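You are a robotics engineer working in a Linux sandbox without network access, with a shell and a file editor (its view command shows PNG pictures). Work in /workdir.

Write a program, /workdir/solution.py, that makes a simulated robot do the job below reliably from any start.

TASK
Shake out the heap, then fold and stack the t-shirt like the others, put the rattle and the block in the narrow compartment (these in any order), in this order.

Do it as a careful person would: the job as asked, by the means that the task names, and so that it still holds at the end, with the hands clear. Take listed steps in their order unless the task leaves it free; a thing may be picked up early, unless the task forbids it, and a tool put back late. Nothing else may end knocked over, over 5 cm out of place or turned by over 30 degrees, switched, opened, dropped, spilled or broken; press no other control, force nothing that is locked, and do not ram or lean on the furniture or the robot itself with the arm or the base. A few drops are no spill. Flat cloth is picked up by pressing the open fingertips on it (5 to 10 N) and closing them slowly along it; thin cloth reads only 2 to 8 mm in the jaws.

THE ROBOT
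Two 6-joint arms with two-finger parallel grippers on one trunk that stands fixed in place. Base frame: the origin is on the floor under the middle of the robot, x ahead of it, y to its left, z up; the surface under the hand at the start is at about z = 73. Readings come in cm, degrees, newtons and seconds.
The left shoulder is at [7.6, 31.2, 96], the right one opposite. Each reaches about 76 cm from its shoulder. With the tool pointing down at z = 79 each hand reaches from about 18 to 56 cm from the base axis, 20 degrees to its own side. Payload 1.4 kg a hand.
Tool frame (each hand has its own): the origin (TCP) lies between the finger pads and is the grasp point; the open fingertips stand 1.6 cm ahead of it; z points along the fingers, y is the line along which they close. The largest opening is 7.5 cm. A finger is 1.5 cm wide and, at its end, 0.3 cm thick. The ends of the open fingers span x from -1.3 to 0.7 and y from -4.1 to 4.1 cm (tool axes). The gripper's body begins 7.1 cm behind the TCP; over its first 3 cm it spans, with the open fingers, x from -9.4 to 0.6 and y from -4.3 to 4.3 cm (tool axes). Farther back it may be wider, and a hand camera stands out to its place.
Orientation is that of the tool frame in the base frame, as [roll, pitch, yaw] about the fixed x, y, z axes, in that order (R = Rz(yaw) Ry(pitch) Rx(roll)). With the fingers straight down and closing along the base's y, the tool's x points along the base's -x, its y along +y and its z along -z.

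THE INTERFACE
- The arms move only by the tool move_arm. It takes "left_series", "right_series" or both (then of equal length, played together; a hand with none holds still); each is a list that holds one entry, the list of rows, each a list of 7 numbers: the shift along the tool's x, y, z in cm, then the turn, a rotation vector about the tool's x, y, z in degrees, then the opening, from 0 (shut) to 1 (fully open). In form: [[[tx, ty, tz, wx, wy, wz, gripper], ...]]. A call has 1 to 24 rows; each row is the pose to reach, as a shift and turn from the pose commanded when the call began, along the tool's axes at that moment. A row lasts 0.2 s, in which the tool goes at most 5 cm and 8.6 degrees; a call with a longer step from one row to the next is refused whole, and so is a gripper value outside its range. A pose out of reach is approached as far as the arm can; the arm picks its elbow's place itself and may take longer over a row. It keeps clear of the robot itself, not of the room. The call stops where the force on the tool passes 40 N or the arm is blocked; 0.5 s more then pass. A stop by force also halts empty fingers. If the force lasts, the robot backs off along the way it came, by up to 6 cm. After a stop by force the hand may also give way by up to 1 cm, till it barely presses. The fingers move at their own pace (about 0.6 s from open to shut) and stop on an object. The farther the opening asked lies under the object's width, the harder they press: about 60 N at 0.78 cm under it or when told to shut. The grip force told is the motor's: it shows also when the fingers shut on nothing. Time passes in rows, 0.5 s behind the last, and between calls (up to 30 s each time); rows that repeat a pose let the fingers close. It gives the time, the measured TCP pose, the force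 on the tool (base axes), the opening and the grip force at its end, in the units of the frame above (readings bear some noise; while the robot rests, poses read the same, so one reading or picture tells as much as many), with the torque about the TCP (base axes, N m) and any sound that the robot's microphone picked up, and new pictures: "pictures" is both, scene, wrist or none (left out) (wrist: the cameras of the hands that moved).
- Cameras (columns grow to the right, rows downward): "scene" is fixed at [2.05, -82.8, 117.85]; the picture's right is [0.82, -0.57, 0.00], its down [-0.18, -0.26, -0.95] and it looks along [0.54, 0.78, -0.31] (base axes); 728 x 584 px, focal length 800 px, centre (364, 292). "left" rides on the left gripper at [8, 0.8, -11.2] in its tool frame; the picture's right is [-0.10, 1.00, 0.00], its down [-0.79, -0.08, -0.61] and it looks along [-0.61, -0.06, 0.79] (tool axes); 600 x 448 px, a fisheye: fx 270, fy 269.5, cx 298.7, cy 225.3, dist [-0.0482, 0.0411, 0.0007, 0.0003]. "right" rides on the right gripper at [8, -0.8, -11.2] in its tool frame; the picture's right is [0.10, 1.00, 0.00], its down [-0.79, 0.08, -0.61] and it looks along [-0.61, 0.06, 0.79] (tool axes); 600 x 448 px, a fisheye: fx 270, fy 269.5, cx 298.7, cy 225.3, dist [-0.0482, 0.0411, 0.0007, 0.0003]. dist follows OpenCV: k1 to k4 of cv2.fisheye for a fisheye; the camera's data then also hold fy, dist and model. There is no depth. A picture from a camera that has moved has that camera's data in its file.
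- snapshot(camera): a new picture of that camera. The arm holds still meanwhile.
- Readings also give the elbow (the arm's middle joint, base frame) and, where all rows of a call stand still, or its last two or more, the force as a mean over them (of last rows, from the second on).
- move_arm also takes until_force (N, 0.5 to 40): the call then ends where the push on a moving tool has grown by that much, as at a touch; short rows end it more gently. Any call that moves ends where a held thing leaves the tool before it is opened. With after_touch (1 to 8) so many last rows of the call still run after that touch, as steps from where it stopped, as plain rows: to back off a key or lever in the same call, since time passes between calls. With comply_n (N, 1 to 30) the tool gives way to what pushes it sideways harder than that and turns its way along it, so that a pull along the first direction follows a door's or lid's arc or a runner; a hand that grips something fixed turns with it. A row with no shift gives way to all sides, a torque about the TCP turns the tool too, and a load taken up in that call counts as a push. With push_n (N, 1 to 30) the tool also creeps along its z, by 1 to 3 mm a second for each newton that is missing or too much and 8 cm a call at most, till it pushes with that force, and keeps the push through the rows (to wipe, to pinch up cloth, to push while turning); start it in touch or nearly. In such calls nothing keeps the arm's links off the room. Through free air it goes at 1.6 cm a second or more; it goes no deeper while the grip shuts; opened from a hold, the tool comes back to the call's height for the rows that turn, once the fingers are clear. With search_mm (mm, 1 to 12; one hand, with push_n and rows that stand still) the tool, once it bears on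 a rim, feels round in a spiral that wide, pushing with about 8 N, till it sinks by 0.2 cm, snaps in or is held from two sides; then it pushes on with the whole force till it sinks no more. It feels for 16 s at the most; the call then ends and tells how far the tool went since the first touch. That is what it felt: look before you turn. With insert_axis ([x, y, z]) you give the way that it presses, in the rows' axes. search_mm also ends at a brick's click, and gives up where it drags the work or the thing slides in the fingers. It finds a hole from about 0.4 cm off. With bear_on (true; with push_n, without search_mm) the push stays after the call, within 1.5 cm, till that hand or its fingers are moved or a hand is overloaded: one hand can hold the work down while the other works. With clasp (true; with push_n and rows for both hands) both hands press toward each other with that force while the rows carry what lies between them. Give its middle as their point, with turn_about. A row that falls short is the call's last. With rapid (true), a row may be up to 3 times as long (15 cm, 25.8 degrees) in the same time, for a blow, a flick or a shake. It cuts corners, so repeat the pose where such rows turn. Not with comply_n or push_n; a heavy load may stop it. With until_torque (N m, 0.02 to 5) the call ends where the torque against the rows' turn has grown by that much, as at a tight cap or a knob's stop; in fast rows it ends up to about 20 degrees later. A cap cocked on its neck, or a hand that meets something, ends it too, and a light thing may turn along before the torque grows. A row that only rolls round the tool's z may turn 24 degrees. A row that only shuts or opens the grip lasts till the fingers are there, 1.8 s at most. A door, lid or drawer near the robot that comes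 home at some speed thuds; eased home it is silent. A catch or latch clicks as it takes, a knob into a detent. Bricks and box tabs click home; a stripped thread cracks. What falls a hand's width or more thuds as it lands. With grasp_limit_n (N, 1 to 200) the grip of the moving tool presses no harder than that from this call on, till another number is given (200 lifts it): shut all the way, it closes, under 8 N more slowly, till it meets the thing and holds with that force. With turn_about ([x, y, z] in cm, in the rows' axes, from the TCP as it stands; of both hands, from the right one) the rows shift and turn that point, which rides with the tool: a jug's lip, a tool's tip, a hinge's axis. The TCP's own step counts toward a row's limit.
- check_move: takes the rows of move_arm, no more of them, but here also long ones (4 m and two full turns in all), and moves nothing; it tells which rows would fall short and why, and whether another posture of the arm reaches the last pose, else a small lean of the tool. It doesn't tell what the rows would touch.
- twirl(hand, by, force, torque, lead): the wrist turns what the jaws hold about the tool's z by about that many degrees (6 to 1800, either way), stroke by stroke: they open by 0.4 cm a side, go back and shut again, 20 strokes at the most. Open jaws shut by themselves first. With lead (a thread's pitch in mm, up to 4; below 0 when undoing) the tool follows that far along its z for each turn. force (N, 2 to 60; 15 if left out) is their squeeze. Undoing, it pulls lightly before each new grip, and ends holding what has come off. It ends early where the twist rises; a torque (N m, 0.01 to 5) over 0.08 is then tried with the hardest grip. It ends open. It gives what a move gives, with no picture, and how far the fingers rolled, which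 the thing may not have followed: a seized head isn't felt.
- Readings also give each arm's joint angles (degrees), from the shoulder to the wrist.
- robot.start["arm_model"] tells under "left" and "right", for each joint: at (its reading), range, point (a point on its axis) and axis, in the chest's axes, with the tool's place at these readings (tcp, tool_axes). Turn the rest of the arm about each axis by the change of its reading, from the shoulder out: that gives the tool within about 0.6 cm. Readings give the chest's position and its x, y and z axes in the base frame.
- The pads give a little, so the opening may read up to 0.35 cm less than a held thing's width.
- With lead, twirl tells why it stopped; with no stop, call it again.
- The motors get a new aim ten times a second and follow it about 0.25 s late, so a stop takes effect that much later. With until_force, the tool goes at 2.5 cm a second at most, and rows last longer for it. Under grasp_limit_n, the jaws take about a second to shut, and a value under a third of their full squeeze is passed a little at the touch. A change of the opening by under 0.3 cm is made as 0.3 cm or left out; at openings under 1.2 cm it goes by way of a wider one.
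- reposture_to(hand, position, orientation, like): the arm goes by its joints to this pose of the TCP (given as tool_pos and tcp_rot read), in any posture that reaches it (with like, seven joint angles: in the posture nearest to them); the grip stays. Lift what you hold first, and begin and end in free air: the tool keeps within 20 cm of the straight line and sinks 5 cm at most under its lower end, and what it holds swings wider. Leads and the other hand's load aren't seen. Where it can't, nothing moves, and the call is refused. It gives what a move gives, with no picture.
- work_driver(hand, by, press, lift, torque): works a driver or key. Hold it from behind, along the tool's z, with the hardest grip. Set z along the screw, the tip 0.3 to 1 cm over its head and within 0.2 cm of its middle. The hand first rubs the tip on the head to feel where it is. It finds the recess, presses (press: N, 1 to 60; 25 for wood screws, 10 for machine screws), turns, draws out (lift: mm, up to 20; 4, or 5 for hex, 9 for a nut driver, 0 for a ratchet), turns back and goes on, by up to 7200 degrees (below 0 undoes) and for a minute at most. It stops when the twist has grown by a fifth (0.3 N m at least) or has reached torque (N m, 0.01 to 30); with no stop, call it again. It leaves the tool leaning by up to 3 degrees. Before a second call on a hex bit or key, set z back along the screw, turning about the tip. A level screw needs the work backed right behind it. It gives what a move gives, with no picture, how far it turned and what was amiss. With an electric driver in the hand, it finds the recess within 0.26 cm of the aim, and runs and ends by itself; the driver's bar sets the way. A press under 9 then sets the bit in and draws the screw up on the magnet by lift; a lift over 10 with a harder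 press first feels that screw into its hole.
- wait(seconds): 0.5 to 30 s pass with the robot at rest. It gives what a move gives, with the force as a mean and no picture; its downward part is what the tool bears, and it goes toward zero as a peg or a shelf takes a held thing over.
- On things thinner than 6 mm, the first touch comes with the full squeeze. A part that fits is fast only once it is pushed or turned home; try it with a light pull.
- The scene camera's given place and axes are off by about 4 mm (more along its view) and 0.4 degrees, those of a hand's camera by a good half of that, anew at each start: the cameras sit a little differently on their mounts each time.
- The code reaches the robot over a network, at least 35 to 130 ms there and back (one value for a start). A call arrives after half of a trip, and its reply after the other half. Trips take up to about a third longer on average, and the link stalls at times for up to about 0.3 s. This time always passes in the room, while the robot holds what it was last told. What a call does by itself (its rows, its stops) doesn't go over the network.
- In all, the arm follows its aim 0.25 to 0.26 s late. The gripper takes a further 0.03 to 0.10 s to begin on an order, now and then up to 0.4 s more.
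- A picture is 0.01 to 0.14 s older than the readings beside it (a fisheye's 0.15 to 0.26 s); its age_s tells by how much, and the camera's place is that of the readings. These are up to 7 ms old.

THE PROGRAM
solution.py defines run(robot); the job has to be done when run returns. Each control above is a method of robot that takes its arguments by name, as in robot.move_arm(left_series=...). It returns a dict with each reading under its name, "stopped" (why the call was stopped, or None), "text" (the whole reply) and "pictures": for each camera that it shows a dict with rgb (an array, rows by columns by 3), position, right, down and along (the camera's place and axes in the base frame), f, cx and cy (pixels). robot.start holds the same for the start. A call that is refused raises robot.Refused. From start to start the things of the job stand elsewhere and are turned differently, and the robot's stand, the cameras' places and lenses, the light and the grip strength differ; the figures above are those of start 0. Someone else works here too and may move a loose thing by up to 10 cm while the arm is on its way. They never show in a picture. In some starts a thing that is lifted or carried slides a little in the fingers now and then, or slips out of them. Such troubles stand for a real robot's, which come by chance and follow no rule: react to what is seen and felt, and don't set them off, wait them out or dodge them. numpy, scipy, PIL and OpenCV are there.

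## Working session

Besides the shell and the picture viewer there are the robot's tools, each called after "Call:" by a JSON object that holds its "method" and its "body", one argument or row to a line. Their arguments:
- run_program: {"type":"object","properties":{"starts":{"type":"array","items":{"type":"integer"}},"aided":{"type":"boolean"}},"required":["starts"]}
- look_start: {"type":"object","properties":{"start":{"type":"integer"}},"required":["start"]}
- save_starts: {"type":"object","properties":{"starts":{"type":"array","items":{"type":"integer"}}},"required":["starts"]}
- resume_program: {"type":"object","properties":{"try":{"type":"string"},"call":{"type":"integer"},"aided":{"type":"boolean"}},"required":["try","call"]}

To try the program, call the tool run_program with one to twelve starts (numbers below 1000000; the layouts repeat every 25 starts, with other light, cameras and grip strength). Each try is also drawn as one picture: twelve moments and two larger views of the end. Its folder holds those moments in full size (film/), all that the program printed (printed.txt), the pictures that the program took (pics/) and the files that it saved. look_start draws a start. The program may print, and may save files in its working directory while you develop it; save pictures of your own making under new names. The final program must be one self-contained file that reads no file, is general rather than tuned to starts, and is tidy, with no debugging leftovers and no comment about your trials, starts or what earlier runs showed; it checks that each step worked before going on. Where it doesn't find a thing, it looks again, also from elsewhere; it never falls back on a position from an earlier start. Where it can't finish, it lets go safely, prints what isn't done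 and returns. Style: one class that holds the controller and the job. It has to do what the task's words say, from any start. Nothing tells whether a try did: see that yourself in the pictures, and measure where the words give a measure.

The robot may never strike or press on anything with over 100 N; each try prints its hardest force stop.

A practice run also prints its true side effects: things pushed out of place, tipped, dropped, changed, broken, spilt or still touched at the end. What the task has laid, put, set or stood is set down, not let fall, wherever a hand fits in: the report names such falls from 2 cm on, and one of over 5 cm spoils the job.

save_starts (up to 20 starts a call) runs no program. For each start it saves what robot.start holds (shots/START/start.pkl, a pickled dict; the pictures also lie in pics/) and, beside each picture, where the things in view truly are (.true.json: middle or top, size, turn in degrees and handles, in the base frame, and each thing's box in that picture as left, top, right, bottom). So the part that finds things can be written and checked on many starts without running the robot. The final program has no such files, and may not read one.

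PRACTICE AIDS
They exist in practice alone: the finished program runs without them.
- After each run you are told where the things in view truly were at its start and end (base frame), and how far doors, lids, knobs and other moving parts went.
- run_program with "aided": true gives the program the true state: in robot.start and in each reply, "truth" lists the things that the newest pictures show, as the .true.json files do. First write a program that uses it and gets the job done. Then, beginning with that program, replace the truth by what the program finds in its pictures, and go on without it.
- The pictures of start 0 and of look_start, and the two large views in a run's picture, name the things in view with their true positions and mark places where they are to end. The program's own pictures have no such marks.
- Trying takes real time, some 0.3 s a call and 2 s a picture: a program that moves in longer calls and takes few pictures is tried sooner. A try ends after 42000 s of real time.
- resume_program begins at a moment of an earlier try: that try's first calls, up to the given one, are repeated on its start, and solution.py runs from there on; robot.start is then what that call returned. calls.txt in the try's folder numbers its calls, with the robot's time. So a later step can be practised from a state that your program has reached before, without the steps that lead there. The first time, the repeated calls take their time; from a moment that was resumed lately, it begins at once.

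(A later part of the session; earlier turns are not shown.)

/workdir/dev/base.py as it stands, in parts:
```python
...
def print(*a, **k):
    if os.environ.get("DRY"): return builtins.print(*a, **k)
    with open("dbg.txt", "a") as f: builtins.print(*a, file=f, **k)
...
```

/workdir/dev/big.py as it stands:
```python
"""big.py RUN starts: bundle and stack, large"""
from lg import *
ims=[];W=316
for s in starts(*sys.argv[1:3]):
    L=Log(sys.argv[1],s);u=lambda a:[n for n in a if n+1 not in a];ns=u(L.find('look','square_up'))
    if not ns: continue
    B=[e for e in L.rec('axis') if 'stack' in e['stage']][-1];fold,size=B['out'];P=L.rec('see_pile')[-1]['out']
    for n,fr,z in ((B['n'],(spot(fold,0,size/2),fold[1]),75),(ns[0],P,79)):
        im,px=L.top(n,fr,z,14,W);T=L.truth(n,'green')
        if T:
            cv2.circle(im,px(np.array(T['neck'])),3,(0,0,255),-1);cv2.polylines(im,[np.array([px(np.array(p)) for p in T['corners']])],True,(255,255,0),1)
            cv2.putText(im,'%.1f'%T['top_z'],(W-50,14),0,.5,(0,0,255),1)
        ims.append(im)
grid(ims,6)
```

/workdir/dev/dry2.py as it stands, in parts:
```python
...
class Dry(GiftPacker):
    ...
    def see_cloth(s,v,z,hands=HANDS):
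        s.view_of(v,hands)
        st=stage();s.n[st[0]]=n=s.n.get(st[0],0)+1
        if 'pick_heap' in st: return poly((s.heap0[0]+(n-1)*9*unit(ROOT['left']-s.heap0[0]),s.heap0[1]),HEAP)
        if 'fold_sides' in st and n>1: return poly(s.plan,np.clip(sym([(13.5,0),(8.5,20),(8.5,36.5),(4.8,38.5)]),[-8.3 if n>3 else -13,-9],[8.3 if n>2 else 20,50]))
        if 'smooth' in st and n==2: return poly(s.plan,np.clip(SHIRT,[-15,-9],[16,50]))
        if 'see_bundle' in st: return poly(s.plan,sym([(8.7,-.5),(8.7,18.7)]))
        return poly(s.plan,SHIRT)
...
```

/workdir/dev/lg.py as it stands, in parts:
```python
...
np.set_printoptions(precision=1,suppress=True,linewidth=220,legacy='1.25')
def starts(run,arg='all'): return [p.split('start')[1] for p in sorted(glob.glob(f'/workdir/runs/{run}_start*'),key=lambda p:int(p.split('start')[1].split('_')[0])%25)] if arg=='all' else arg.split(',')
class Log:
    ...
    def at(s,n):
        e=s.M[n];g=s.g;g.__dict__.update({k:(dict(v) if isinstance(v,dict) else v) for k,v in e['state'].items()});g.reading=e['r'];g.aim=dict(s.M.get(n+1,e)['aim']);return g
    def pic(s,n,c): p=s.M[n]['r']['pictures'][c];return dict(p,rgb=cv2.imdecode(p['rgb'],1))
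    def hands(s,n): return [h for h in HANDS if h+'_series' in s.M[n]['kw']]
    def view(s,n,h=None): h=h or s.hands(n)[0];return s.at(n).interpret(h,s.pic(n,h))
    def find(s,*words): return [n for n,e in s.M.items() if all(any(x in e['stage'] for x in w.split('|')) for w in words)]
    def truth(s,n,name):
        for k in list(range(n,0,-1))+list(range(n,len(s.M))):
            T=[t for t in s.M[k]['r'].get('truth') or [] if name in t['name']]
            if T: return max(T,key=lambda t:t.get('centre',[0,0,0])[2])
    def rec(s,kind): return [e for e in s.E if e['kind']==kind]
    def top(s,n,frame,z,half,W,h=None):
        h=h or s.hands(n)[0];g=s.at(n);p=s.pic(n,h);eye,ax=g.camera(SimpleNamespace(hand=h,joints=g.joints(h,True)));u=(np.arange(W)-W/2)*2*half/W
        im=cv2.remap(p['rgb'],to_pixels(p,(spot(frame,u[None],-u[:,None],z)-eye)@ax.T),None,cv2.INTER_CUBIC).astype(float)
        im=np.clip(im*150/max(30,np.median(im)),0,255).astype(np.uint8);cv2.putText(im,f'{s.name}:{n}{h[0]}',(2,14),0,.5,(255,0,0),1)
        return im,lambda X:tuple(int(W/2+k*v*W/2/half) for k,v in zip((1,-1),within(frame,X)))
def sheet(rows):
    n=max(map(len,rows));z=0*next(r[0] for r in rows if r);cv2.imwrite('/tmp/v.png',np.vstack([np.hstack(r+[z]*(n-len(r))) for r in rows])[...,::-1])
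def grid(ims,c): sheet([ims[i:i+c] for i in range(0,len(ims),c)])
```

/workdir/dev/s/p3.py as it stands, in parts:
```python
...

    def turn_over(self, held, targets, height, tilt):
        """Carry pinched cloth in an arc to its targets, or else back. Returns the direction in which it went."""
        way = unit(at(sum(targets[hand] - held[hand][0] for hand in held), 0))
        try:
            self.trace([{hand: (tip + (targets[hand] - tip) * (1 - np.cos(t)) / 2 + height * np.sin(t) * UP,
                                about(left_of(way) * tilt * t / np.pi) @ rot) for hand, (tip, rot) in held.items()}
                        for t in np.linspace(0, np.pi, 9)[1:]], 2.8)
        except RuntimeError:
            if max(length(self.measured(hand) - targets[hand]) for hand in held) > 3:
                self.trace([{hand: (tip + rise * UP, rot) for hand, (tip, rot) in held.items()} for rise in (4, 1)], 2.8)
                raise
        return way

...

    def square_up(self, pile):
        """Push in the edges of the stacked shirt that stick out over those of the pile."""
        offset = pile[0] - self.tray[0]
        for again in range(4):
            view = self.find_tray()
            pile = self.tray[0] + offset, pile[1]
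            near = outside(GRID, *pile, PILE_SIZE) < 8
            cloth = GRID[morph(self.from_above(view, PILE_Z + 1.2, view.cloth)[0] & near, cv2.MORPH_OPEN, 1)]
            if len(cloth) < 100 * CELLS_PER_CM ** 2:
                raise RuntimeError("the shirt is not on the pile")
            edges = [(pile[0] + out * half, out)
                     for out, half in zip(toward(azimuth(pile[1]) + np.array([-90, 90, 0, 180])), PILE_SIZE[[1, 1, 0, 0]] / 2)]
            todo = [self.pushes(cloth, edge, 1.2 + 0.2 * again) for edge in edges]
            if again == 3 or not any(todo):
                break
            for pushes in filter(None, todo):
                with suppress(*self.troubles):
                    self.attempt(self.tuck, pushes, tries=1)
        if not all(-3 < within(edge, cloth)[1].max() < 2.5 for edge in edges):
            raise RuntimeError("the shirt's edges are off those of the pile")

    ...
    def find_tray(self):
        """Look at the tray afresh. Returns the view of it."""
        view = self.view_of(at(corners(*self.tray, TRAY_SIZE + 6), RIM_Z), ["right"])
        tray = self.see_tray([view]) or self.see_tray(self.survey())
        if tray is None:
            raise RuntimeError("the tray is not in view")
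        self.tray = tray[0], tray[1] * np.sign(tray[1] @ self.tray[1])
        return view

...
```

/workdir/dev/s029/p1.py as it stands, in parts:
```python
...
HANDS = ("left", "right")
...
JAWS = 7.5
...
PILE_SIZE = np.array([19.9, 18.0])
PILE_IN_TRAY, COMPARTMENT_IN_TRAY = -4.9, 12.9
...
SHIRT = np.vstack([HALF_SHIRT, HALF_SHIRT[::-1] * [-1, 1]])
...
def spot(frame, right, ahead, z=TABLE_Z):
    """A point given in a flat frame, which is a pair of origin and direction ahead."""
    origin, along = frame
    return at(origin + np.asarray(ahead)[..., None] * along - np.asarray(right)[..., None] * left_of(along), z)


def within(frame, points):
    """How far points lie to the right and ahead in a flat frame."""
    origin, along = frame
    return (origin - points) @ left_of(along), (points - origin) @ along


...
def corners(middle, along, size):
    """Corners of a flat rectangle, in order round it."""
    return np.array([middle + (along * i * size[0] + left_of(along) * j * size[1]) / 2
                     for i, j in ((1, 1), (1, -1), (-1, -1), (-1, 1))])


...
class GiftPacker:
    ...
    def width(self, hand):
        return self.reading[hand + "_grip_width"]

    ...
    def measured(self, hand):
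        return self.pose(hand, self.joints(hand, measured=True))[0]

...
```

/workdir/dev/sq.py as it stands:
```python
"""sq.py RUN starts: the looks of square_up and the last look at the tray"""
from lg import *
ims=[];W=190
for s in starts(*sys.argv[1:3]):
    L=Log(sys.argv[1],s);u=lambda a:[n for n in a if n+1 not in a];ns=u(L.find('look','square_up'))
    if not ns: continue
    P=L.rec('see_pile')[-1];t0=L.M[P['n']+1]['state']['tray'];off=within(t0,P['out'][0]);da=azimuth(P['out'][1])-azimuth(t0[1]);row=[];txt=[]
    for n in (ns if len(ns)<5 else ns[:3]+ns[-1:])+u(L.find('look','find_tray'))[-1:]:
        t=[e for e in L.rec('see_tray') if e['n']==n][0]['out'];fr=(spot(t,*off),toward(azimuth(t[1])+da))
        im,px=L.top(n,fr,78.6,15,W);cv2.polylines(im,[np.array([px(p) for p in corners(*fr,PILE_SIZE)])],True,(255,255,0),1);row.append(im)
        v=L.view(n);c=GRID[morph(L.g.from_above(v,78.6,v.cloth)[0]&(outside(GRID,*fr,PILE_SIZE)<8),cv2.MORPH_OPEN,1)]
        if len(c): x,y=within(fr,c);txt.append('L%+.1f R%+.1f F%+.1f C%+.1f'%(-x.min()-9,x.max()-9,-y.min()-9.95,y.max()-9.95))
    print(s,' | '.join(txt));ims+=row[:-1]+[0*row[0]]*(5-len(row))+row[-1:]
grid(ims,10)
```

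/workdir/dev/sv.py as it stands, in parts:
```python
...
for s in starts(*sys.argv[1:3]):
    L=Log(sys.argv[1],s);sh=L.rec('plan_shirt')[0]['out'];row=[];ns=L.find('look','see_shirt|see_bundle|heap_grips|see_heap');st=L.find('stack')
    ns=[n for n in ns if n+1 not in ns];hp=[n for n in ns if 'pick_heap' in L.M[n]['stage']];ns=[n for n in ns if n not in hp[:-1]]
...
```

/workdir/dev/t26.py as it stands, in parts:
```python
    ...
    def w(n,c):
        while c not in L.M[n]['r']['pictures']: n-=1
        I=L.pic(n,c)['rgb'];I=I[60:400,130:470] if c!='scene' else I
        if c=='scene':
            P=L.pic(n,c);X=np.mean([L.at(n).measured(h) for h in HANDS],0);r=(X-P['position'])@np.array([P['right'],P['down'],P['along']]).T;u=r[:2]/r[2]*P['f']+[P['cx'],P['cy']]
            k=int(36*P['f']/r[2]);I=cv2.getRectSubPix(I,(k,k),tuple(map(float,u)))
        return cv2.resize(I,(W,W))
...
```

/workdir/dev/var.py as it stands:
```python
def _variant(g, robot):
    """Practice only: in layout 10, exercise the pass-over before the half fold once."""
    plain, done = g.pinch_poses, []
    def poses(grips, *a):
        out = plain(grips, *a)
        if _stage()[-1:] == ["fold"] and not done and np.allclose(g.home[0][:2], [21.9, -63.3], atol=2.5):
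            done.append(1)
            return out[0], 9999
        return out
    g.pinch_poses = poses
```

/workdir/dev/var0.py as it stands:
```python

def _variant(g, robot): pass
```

```bash
cd /workdir/dev; cp var0.py var.py; python hf.py 029; python sq.py 029 all; python big.py 029 all
```

```text
029  75 len 38.6 n[-0.8  1.9] x1 w0.23/0.26 rel[-0.8 -2.1] | over f[ 0.6 -4.3] rel[-0.7 -2.6] | rls[0.1 8.5] end[0.  1.6] dhem[-0.2 -1.4] crease 17.9 size 20.5
029  82 len 40.0 n[-0.6  2. ] x1 w0.24/0.31 rel[-0.7 -2.1] | over f[ 0.5 -4.8] rel[-0.7 -1.8] | rls[-0.1  7.3] end[-0.3  0.6] dhem[-0.3 -0.8] crease 19.1 size 20.2
029  83 len 39.3 n[-0.7  1.9] x1 w0.27/0.27 rel[-0.4 -2.1] | over f[ 0.7 -4.7] rel[-0.8 -2. ] | rls[-0.9  7.7] end[-0.9  1. ] dhem[-0.4 -0.8] crease 17.9 size 19.5
029  85 len 39.6 n[-1.4  2.3] x2 w0.27/0.31 rel[-0.3 -3. ] | over f[ 0.9 -4.8] rel[-0.3 -3. ] | rls[-0.4  8.2] end[0.1 0.5] dhem[-1.8 -1.4] crease 18.5 size 19.7
029  86 len 39.2 n[-0.6  1.7] x1 w0.35/0.32 rel[-0.7 -2.6] | over f[ 0.8 -4.6] rel[-1.  -2.2] | rls[-0.6  8.8] end[-0.8  2. ] dhem[ 0.9 -1.2] crease 18.6 size 21.1
029  62 len 38.3 n[-0.6  1.3] x1 w0.29/0.32 rel[-0.5 -3.1] | over f[ 0.6 -4.1] rel[-0.5 -2.4] | rls[-0.2  7. ] end[-0.1  0.6] dhem[-0.8 -1.3] crease 18.6 size 19.9
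029  87 len 41.3 n[-0.9  3.1] x1 w0.24/0.27 rel[-1.2 -1.2] | over f[ 0.5 -6.2] rel[-1.4 -0.3] | rls[-0.2  7.3] end[-1.1  0.8] dhem[ 0.4 -0.8] crease 20.1 size 21.8
029  90 len 39.9 n[-0.7  2.1] x3 w0.15/0.35 rel[ 0.8 -4. ] | over f[ 0.8 -4.9] rel[ 0.8 -4.1] | rls[0.4 1.3] end[ 1.9 -7.7] dhem[-1.9 -2.1] crease 18.9 size 17.9
029  91 len 38.4 n[-0.9  2. ] x1 w0.2/0.38 rel[-0.3 -2. ] | over f[ 0.4 -4.5] rel[-0.5 -1.4] | rls[-0.5  7.1] end[-0.6  1.2] dhem[-0.7 -1.9] crease 18.9 size 20.3
029  92 len 40.0 n[-1.   1.6] x1 w0.27/0.27 rel[-1.  -2.8] | over f[ 0.9 -5.2] rel[-1.  -1.1] | rls[-0.5  4.7] end[-0.6 -1.6] dhem[-0.3 -1.6] crease 20.5 size 19.9
029  93 len 39.2 n[-0.5  2.1] x1 w0.22/0.29 rel[-0.6 -2.1] | over f[ 0.8 -4.5] rel[-0.6 -1.3] | rls[-0.3  6.2] end[-0.   0.4] dhem[-0.1 -1.6] crease 18.9 size 20.2
029 322 len 36.8 n[-0.8  2.2] x1 w0.27/0.29 rel[-1.1 -1.9] | over f[ 0.2 -4. ] rel[-0.8 -2.3] | rls[-0.2  8.7] end[-0.9  2.3] dhem[ 0.8 -0.8] crease 17.4 size 19.3
75 L+0.5 R+1.6 F+0.0 C+0.9 | L+0.5 R+1.5 F+0.0 C+0.7 | L+0.6 R+1.5 F+0.0 C+0.7 | L+0.5 R+1.4 F-0.0 C+0.6
82 L+0.5 R-0.2 F-1.1 C+1.2 | L+0.5 R-0.0 F-0.1 C-0.1 | L+0.6 R-0.1 F-0.0 C-0.1
83 L-0.4 R+1.5 F-0.5 C+0.6 | L+0.1 R+0.8 F-0.3 C+0.4 | L+0.3 R+0.9 F-0.2 C+0.5
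85 L-0.1 R+1.3 F+0.7 C-0.5 | L-0.2 R+1.1 F+0.7 C-0.6 | L-0.1 R+1.1 F+0.0 C-0.5
86 L+2.0 R+2.9 F-0.2 C+1.6 | L+1.3 R+1.2 F+0.8 C-0.1 | L+1.2 R+1.6 F+1.1 C-0.2
62 L+1.3 R+0.6 F-1.1 C+0.2 | L+1.0 R+0.6 F-1.1 C+0.0 | L+1.1 R+0.6 F-1.2 C+0.2
87 L+0.6 R+1.5 F-1.8 C+1.1 | L+1.1 R+0.9 F-1.8 C+1.0 | L+1.0 R+0.8 F-2.0 C+0.9
90 L+1.9 R+1.5 F-0.4 C+1.4 | L+1.4 R+0.7 F+0.4 C+0.4 | L+1.3 R+0.9 F+0.7 C+0.5
91 L-0.5 R+1.9 F-0.3 C+1.0 | L+0.2 R+0.8 F-0.3 C+0.7 | L+0.4 R+0.7 F-0.6 C+0.8
92 L+0.6 R+0.3 F+0.1 C-0.9 | L+0.4 R+0.4 F+0.0 C-0.8
93 L+0.9 R+0.4 F-0.1 C-0.2 | L+1.0 R+0.3 F-0.5 C+0.1
322 L+1.3 R+0.6 F-0.2 C+0.3 | L+0.5 R+0.7 F-0.2 C+0.3 | L+0.4 R+0.9 F-0.7 C+0.4
```

View /tmp/v.png

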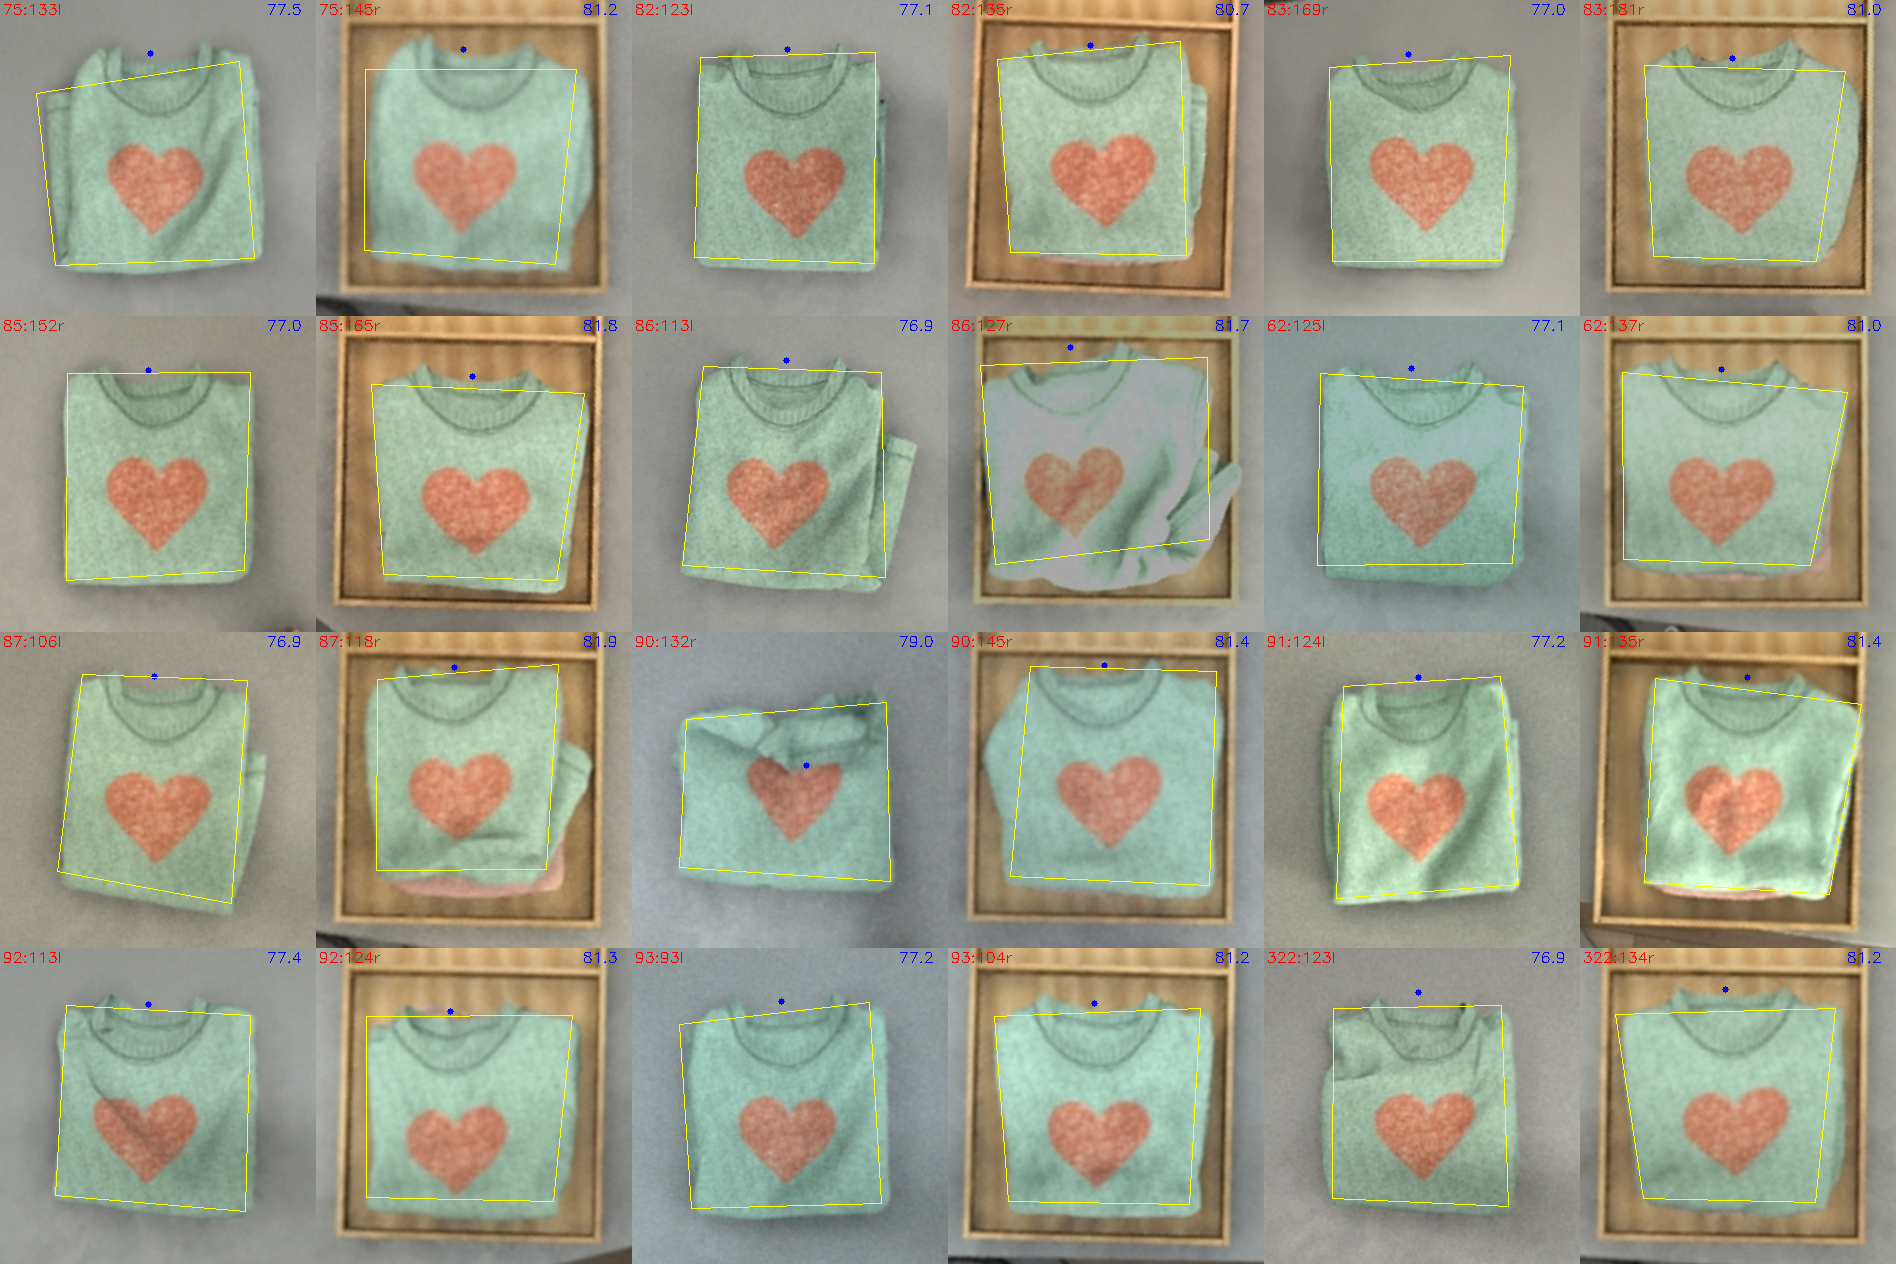

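```bash
cd /workdir/dev; cat > t30.py <<'E'
"""t30.py run:start...: looks during smoothing and folding, larger, with the pinches that follow"""
from lg import *
rows=[];W=250
for a in sys.argv[1:]:
    run,s=a.split(':');L=Log(run,s);ns=[n for n in L.find('look','see_shirt|see_bundle') if n+1 not in L.find('look')];sh=L.rec('align')[-1]['out'];row=[]
    for n,m in zip(ns,ns[1:]+[9999]):
        im,px=L.top(n,(spot(sh,0,19),sh[1]),73.8,27,W)
        for p in L.rec('pinch'):
            if n<p['n']<m:
                for h,(tip,rot) in p['out'].items(): k=rot[:,1]*p['args'][1]*JAWS/2;cv2.line(im,px(tip+k),px(tip-k),(0,0,255) if h=='left' else (255,0,0),1)
        for p in L.rec('turn_over'):
            if n<p['n']<m:
                for h,t in p['args'][1].items(): cv2.circle(im,px(t),2,(255,255,0),-1)
        row.append(im)
    rows.append(row[-8:])
sheet(rows)
E
python t30.py 029:86 029:87 029:90 029:75 029:82 029:83
```

```text
(no output)
```

View /tmp/v.png

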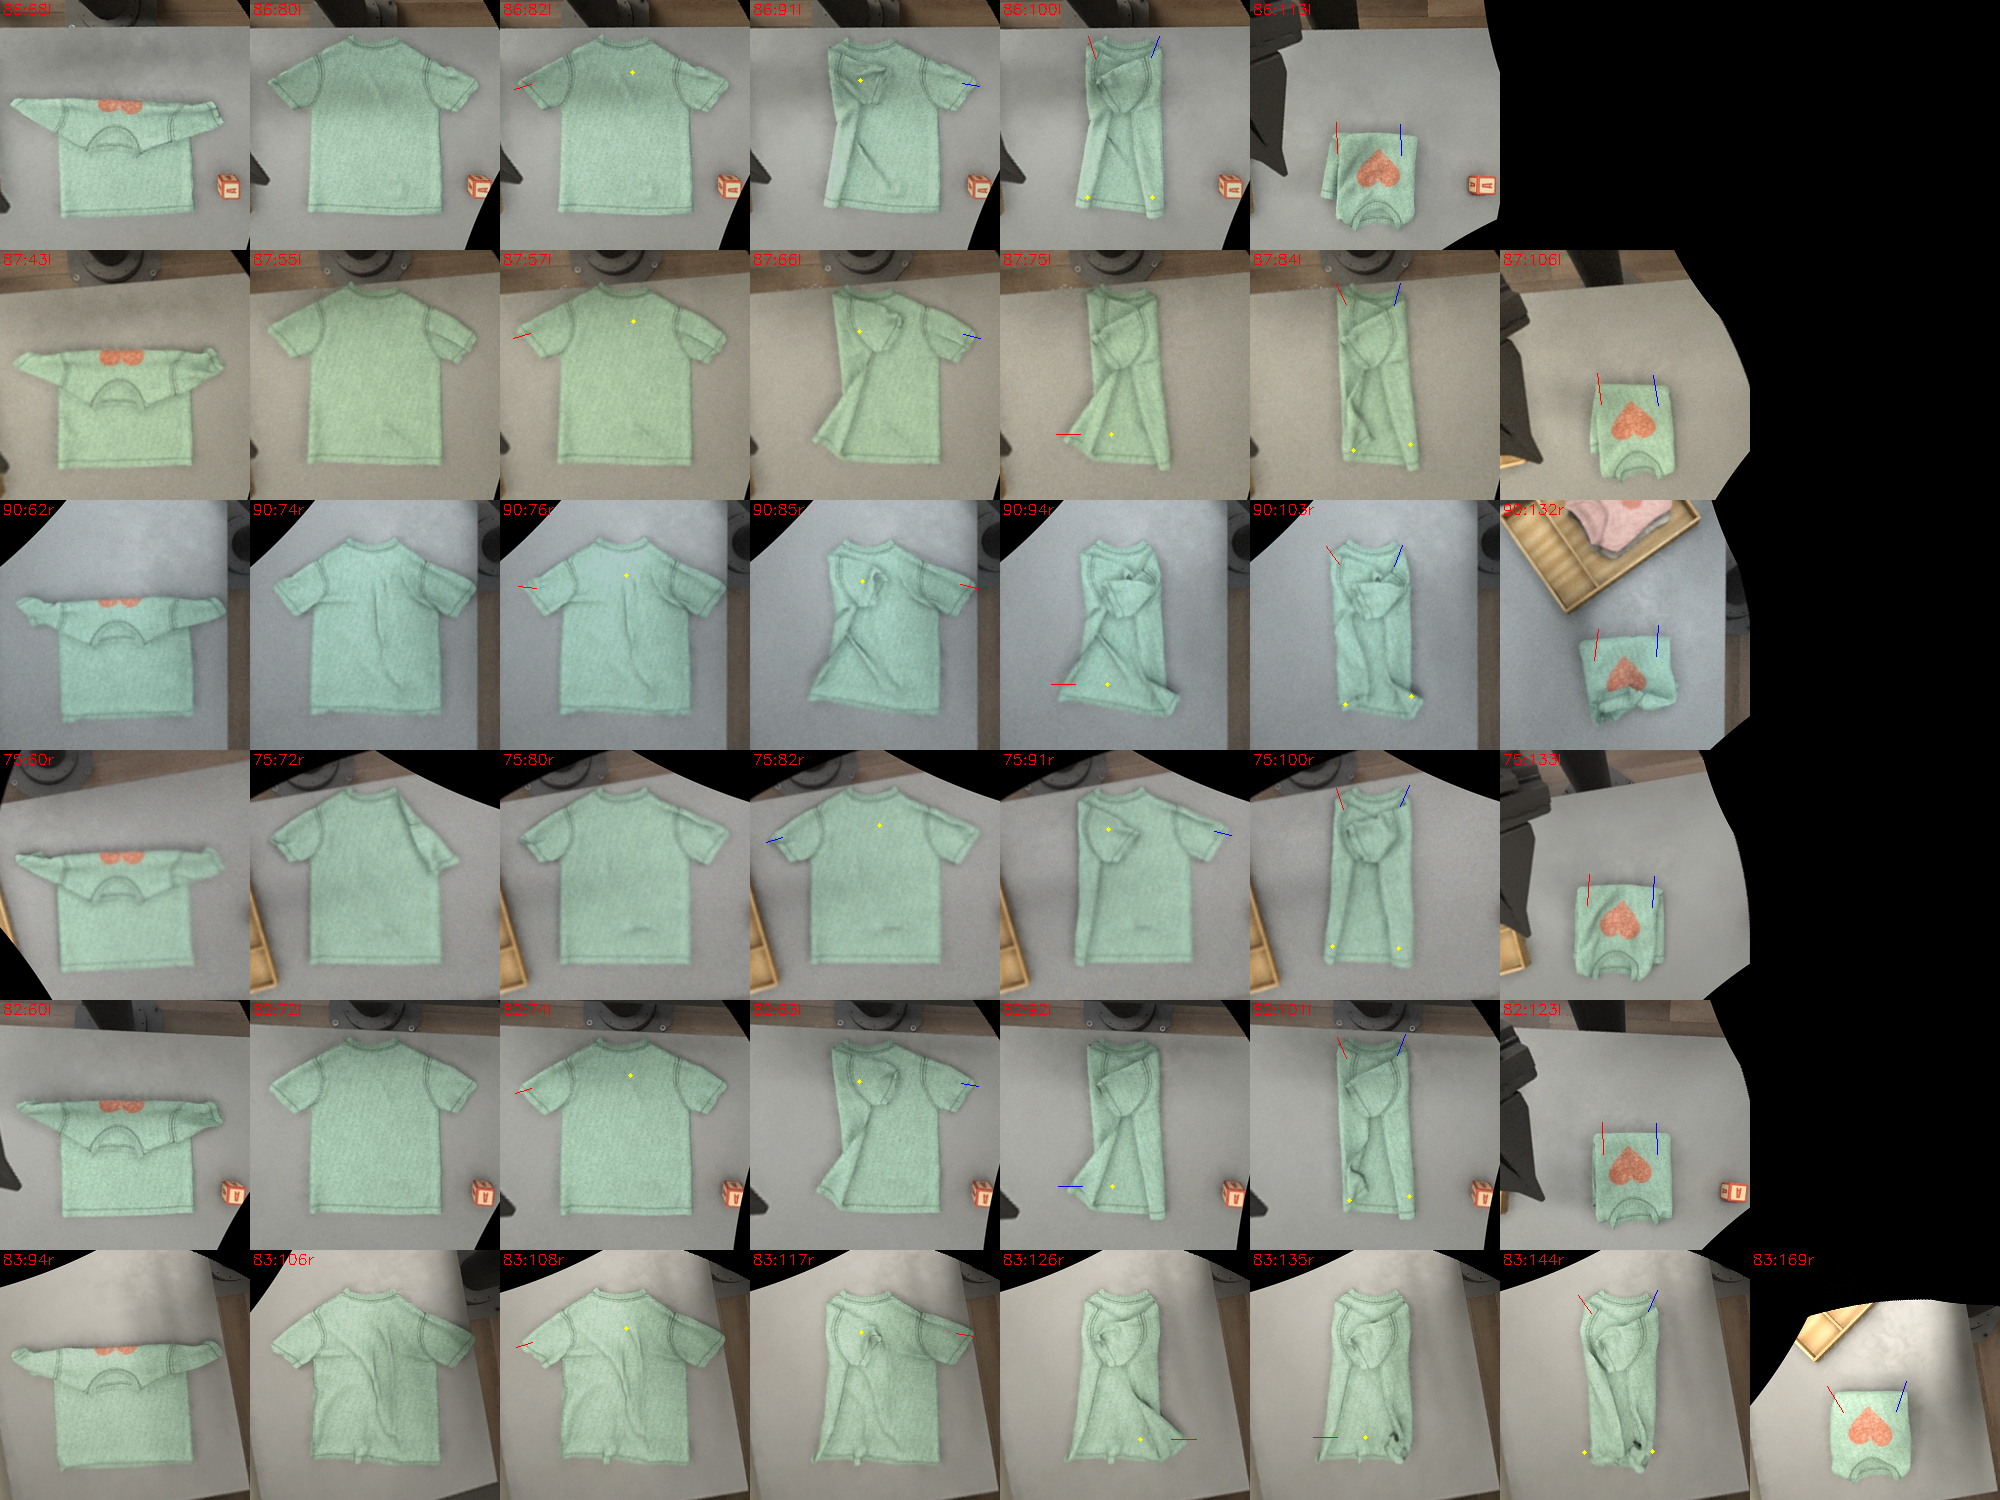

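```bash
cd /workdir/dev; cat > t31.py <<'E'
"""strip edges about the neck, hem edges about the axis, and bundle edges about the neck"""
from lg import *
A=[]
for run in sys.argv[1].split(','):
  for s in starts(run):
    L=Log(run,s);B=[e for e in L.rec('axis') if 'stack' in e['stage']]
    if not B: continue
    e=[e for e in L.rec('axis') if 'fold' in e['stage']][-1];top,size=e['out']
    def cloth(n,z): v=L.view(n);g=L.at(n);g.view_of=lambda *a:v;return g.see_cloth(spot(top,*SHIRT.T),z)
    x,y=within(top,cloth(e['n'],73.8));nk=within(top,np.array(L.truth(e['n'],'green')['neck']))[0]
    E=lambda a,b:np.percentile(x[(y>a)&(y<b)],[.3,99.7])
    r=[*E(5,9)-nk,*E(17,21),*E(size-12,size)];f=B[0]['out'][0]
    x,y=within(f,cloth(B[0]['n'],74.5));nk=within(f,np.array(L.truth(B[0]['n'],'green')['neck']))[0]
    r+=[*E(2,3),*E(6,7),*E(10,30),nk];A.append(r);r=np.array(r)
    print(run,f'{s:>3}','top',r[:2],'mid',r[2:4],'hem',r[4:6],'| bundle y2.5',r[6:8],'y6.5',r[8:10],'far',r[10:12],'neck %.1f'%nk,'hems',len([p for p in L.rec('pinch') if 'fold_hem' in p['stage']]))
print(np.mean(A,0),np.std(A,0),sep='\n')
E
python t31.py 028,029; cat > fin.py <<'E'
"""fin.py RUN [starts]: the tray as last seen, from above"""
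from lg import *
ims=[]
for s in starts(sys.argv[1],sys.argv[2] if len(sys.argv)>2 else 'all'):
    L=Log(sys.argv[1],s);n=L.find('look','find_tray')[-1];T=L.rec('see_tray')[-1]['out'];im,px=L.top(n,(spot(T,0,-1.5),T[1]),78.6,19,440)
    C=corners(spot(T,0,PILE_IN_TRAY),T[1],PILE_SIZE)
    for c in C: cv2.drawMarker(im,px(c),(255,255,0),cv2.MARKER_CROSS,8)
    ims.append(im)
grid(ims,4)
E
python fin.py 029
```

```text
028  75 top [-7.1  8.9] mid [-8.5  7.5] hem [-8.3  7.7] | bundle y2.5 [-7.8  8.3] y6.5 [-8.3  7.9] far [-8.3  8.2] neck 0.3 hems 1
028 177 top [-7.5  8.8] mid [-7.3  8.2] hem [-7.3  8.2] | bundle y2.5 [-8.5  8.5] y6.5 [-8.8  8.5] far [-9.   8.2] neck -0.9 hems 1
028  78 top [-9.2  8.1] mid [-7.9  8.7] hem [-7.4  8.9] | bundle y2.5 [-8.3  8.1] y6.5 [-9.1  8.4] far [-8.5  8.5] neck 0.7 hems 1
028  79 top [-7.9  8.5] mid [-7.8  8. ] hem [-6.9  8.7] | bundle y2.5 [-8.   7.8] y6.5 [-8.3  8.2] far [-8.3  8. ] neck -0.3 hems 1
028  80 top [-8.2  8. ] mid [-7.2  8.7] hem [-7.4  8.8] | bundle y2.5 [-8.8  8. ] y6.5 [-8.5  8.2] far [-8.   8.2] neck 0.8 hems 1
028  61 top [-8.8  8.6] mid [-7.8  8.6] hem [-7.2  8.6] | bundle y2.5 [-9.3  8.7] y6.5 [-9.   9.1] far [-8.4  8.7] neck 1.1 hems 1
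028  62 top [-6.8  9. ] mid [-7.4  8.9] hem [-7.4 10. ] | bundle y2.5 [-9.6  8.6] y6.5 [-9.1  9.2] far [-8.3  9.4] neck -1.3 hems 1
028  67 top [-7.4  8.1] mid [-7.3  8.5] hem [-6.8  8.3] | bundle y2.5 [-8.5  7.9] y6.5 [-8.3  8. ] far [-7.7  8.2] neck 0.3 hems 1Traceback (most recent call last):
  File "/workdir/dev/t31.py", line 6, in <module>
    L=Log(run,s);B=[e for e in L.rec('axis') if 'stack' in e['stage']]
  File "/workdir/dev/lg.py", line 7, in __init__
    s.E=[];f=open(f'/workdir/runs/{run}_start{start}/log2.pkl','rb');s.name=start
             ~~~~^^^^^^^^^^^^^^^^^^^^^^^^^^^^^^^^^^^^^^^^^^^^^^^^^^^
FileNotFoundError: [Errno 2] No such file or directory: '/workdir/runs/028_start71/log2.pkl'
```

View /tmp/v.png

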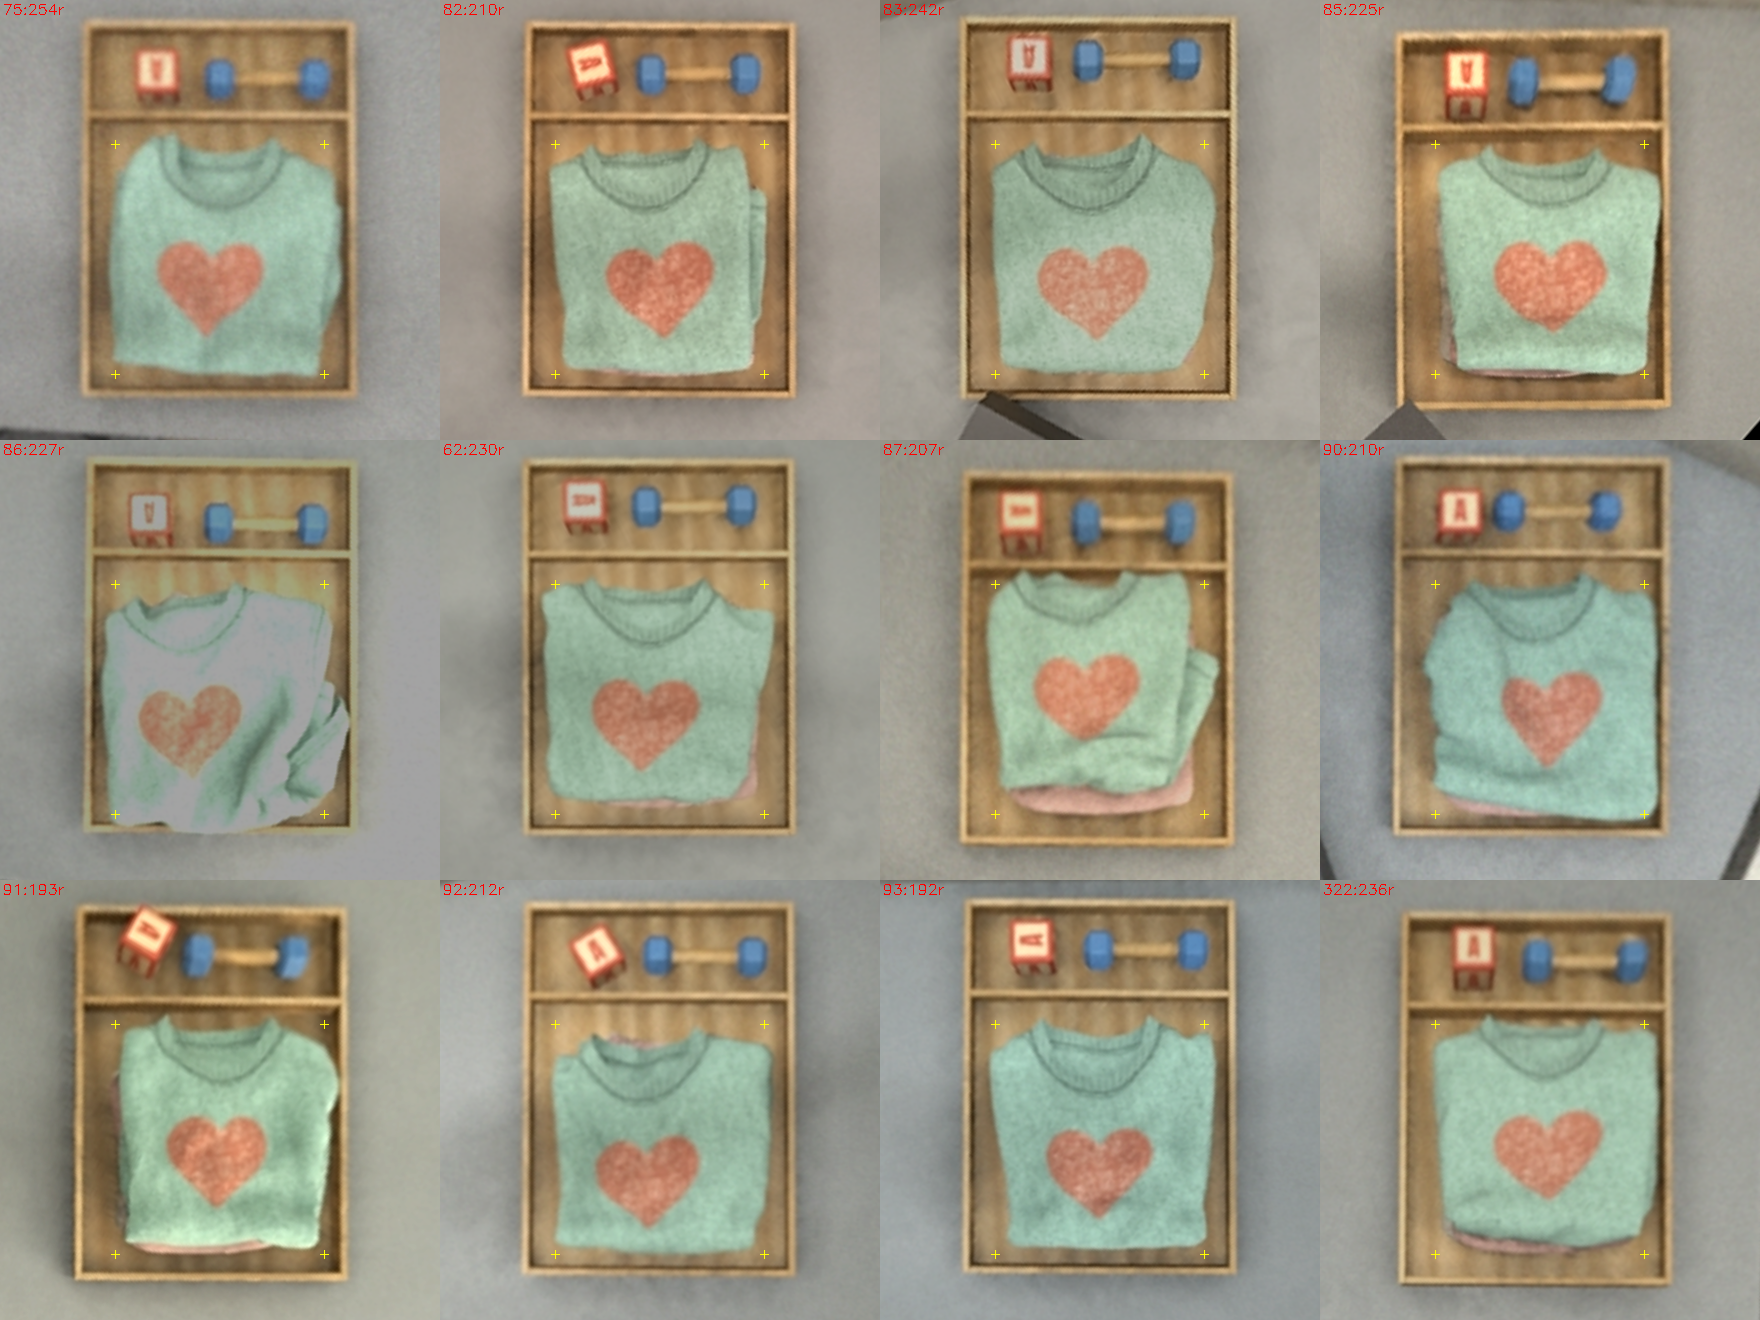

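```bash
cd /workdir/dev; sed -i "s#sorted(glob.glob(f'/workdir/runs/{run}_start\*'),key#sorted([os.path.dirname(p) for p in glob.glob(f'/workdir/runs/{run}_start*/log2.pkl')],key#" lg.py; python t31.py 029; cat > t32.py <<'E'
"""stacking in pictures: bundle with grips, wrist views at the pinch, scene when carried and laid, result"""
from lg import *
rows=[];W=270
for a in sys.argv[1:]:
    run,s=a.split(':');L=Log(run,s);e=[e for e in L.rec('axis') if 'stack' in e['stage']][-1];f,size=e['out'];n=e['n']
    p=[e for e in L.rec('pinch') if 'stack' in e['stage']][-1];ms=[m for m in L.M if L.M[m]['stage'][-1:]==['stack']]
    im,px=L.top(n,(spot(f,0,9),f[1]),74.5,14,W);g=L.at(p['n'])
    for h,(tip,rot) in p['out'].items(): cv2.line(im,px(tip+rot[:,1]*3.4),px(tip-rot[:,1]*3.4),(0,0,255) if h=='left' else (255,0,0),1);cv2.circle(im,px(g.measured(h)),2,(255,255,0),-1)
    print(a,g.width('left'),g.width('right'),ms)
    def w(n,c):
        while c not in L.M[n]['r']['pictures']: n-=1
        I=L.pic(n,c)['rgb'];I=I[20:420,100:500] if c!='scene' else I
        if c=='scene':
            P=L.pic(n,c);X=np.mean([L.at(n).measured(h) for h in HANDS],0);X[2]=max(80,X[2]-8);r=(X-P['position'])@np.array([P['right'],P['down'],P['along']]).T;u=r[:2]/r[2]*P['f']+[P['cx'],P['cy']]
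            k=int(38*P['f']/r[2]);I=cv2.getRectSubPix(I,(k,k),tuple(map(float,u)))
        return cv2.resize(I,(W,W))
    q=L.find('look','square_up')[0];T=L.rec('stack')[-1]['args'][1]
    rows.append([im,w(p['n'],'left'),w(p['n'],'right'),w(ms[-2],'scene'),w(ms[-1],'scene'),w(ms[-1],'right'),L.top(q,T,78.6,14,W)[0]])
sheet(rows)
E
python t32.py 029:86 029:87 029:82 029:93
```

```text
029  75 top [-7.6  9.2] mid [-8.6  8.7] hem [-9.3  9.6] | bundle y2.5 [-8.9  9.3] y6.5 [-9.4  9.4] far [-9.8  9. ] neck -0.7 hems 0
029  82 top [-7.3  8.2] mid [-7.3  8. ] hem [-7.2  8.2] | bundle y2.5 [-8.4  8. ] y6.5 [-8.3  8.3] far [-8.3  8.5] neck -0.2 hems 1
029  83 top [-7.7  9. ] mid [-7.6  7.3] hem [-7.1  6.8] | bundle y2.5 [-8.   7.8] y6.5 [-8.2  8.5] far [-8.5  8.4] neck -1.2 hems 2
029  85 top [-7.4 10.1] mid [-7.8  8.5] hem [-6.8  6.8] | bundle y2.5 [-8.3  8.5] y6.5 [-8.5  8.6] far [-8.4  8.6] neck -0.8 hems 2
029  86 top [-7.7  8.8] mid [-8.2  7.3] hem [-8.5  9.7] | bundle y2.5 [-9.8  8.8] y6.5 [-9.1  9.7] far [-8.6 10.8] neck -0.3 hems 0
029  62 top [-8.3  9.8] mid [-7.4  7.8] hem [-7.   7.6] | bundle y2.5 [-8.8  9. ] y6.5 [-8.8  9. ] far [-8.8  9.3] neck -0.9 hems 1
029  87 top [-6.8  8. ] mid [-7.3  8. ] hem [-7.4  8.9] | bundle y2.5 [-8.3  7.3] y6.5 [-8.6  8.3] far [-8.3  9.5] neck -0.3 hems 1
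029  90 top [-7.9  8.8] mid [-7.9  8.6] hem [-8.2  9.4] | bundle y2.5 [-9.8  9.3] y6.5 [-9.4  9. ] far [-10.2   8.9] neck 1.5 hems 1
029  91 top [-7.2  8.6] mid [-8.9  7.8] hem [-9.2  8.9] | bundle y2.5 [-8.3  9. ] y6.5 [-8.7  8.8] far [-8.9  8.6] neck -0.3 hems 1
029  92 top [-7.7 10.1] mid [-7.7  8.3] hem [-7.3  8.3] | bundle y2.5 [-9.4  8.5] y6.5 [-8.9  8.7] far [-8.8  8.7] neck -0.8 hems 1
029  93 top [-8.   9.1] mid [-8.2  8.4] hem [-8.7  9.1] | bundle y2.5 [-8.6  8.9] y6.5 [-9.   8.7] far [-9.2  8.8] neck -0.7 hems 0
029 322 top [-7.6  8.2] mid [-8.2  8.1] hem [-7.6  8.4] | bundle y2.5 [-8.4  8.3] y6.5 [-9.   8.6] far [-8.8  8.3] neck -0.3 hems 2
[-7.6  9.  -7.9  8.1 -7.9  8.5 -8.7  8.5 -8.8  8.8 -8.9  8.9 -0.4]
[0.4 0.7 0.5 0.4 0.8 1.  0.6 0.6 0.4 0.4 0.6 0.6 0.6]
029:86 0.65 0.38 [117, 118, 119]
029:87 0.65 0.51 [110, 111, 112]
029:82 0.68 0.65 [127, 128, 129]
029:93 0.68 0.72 [97, 98]
```

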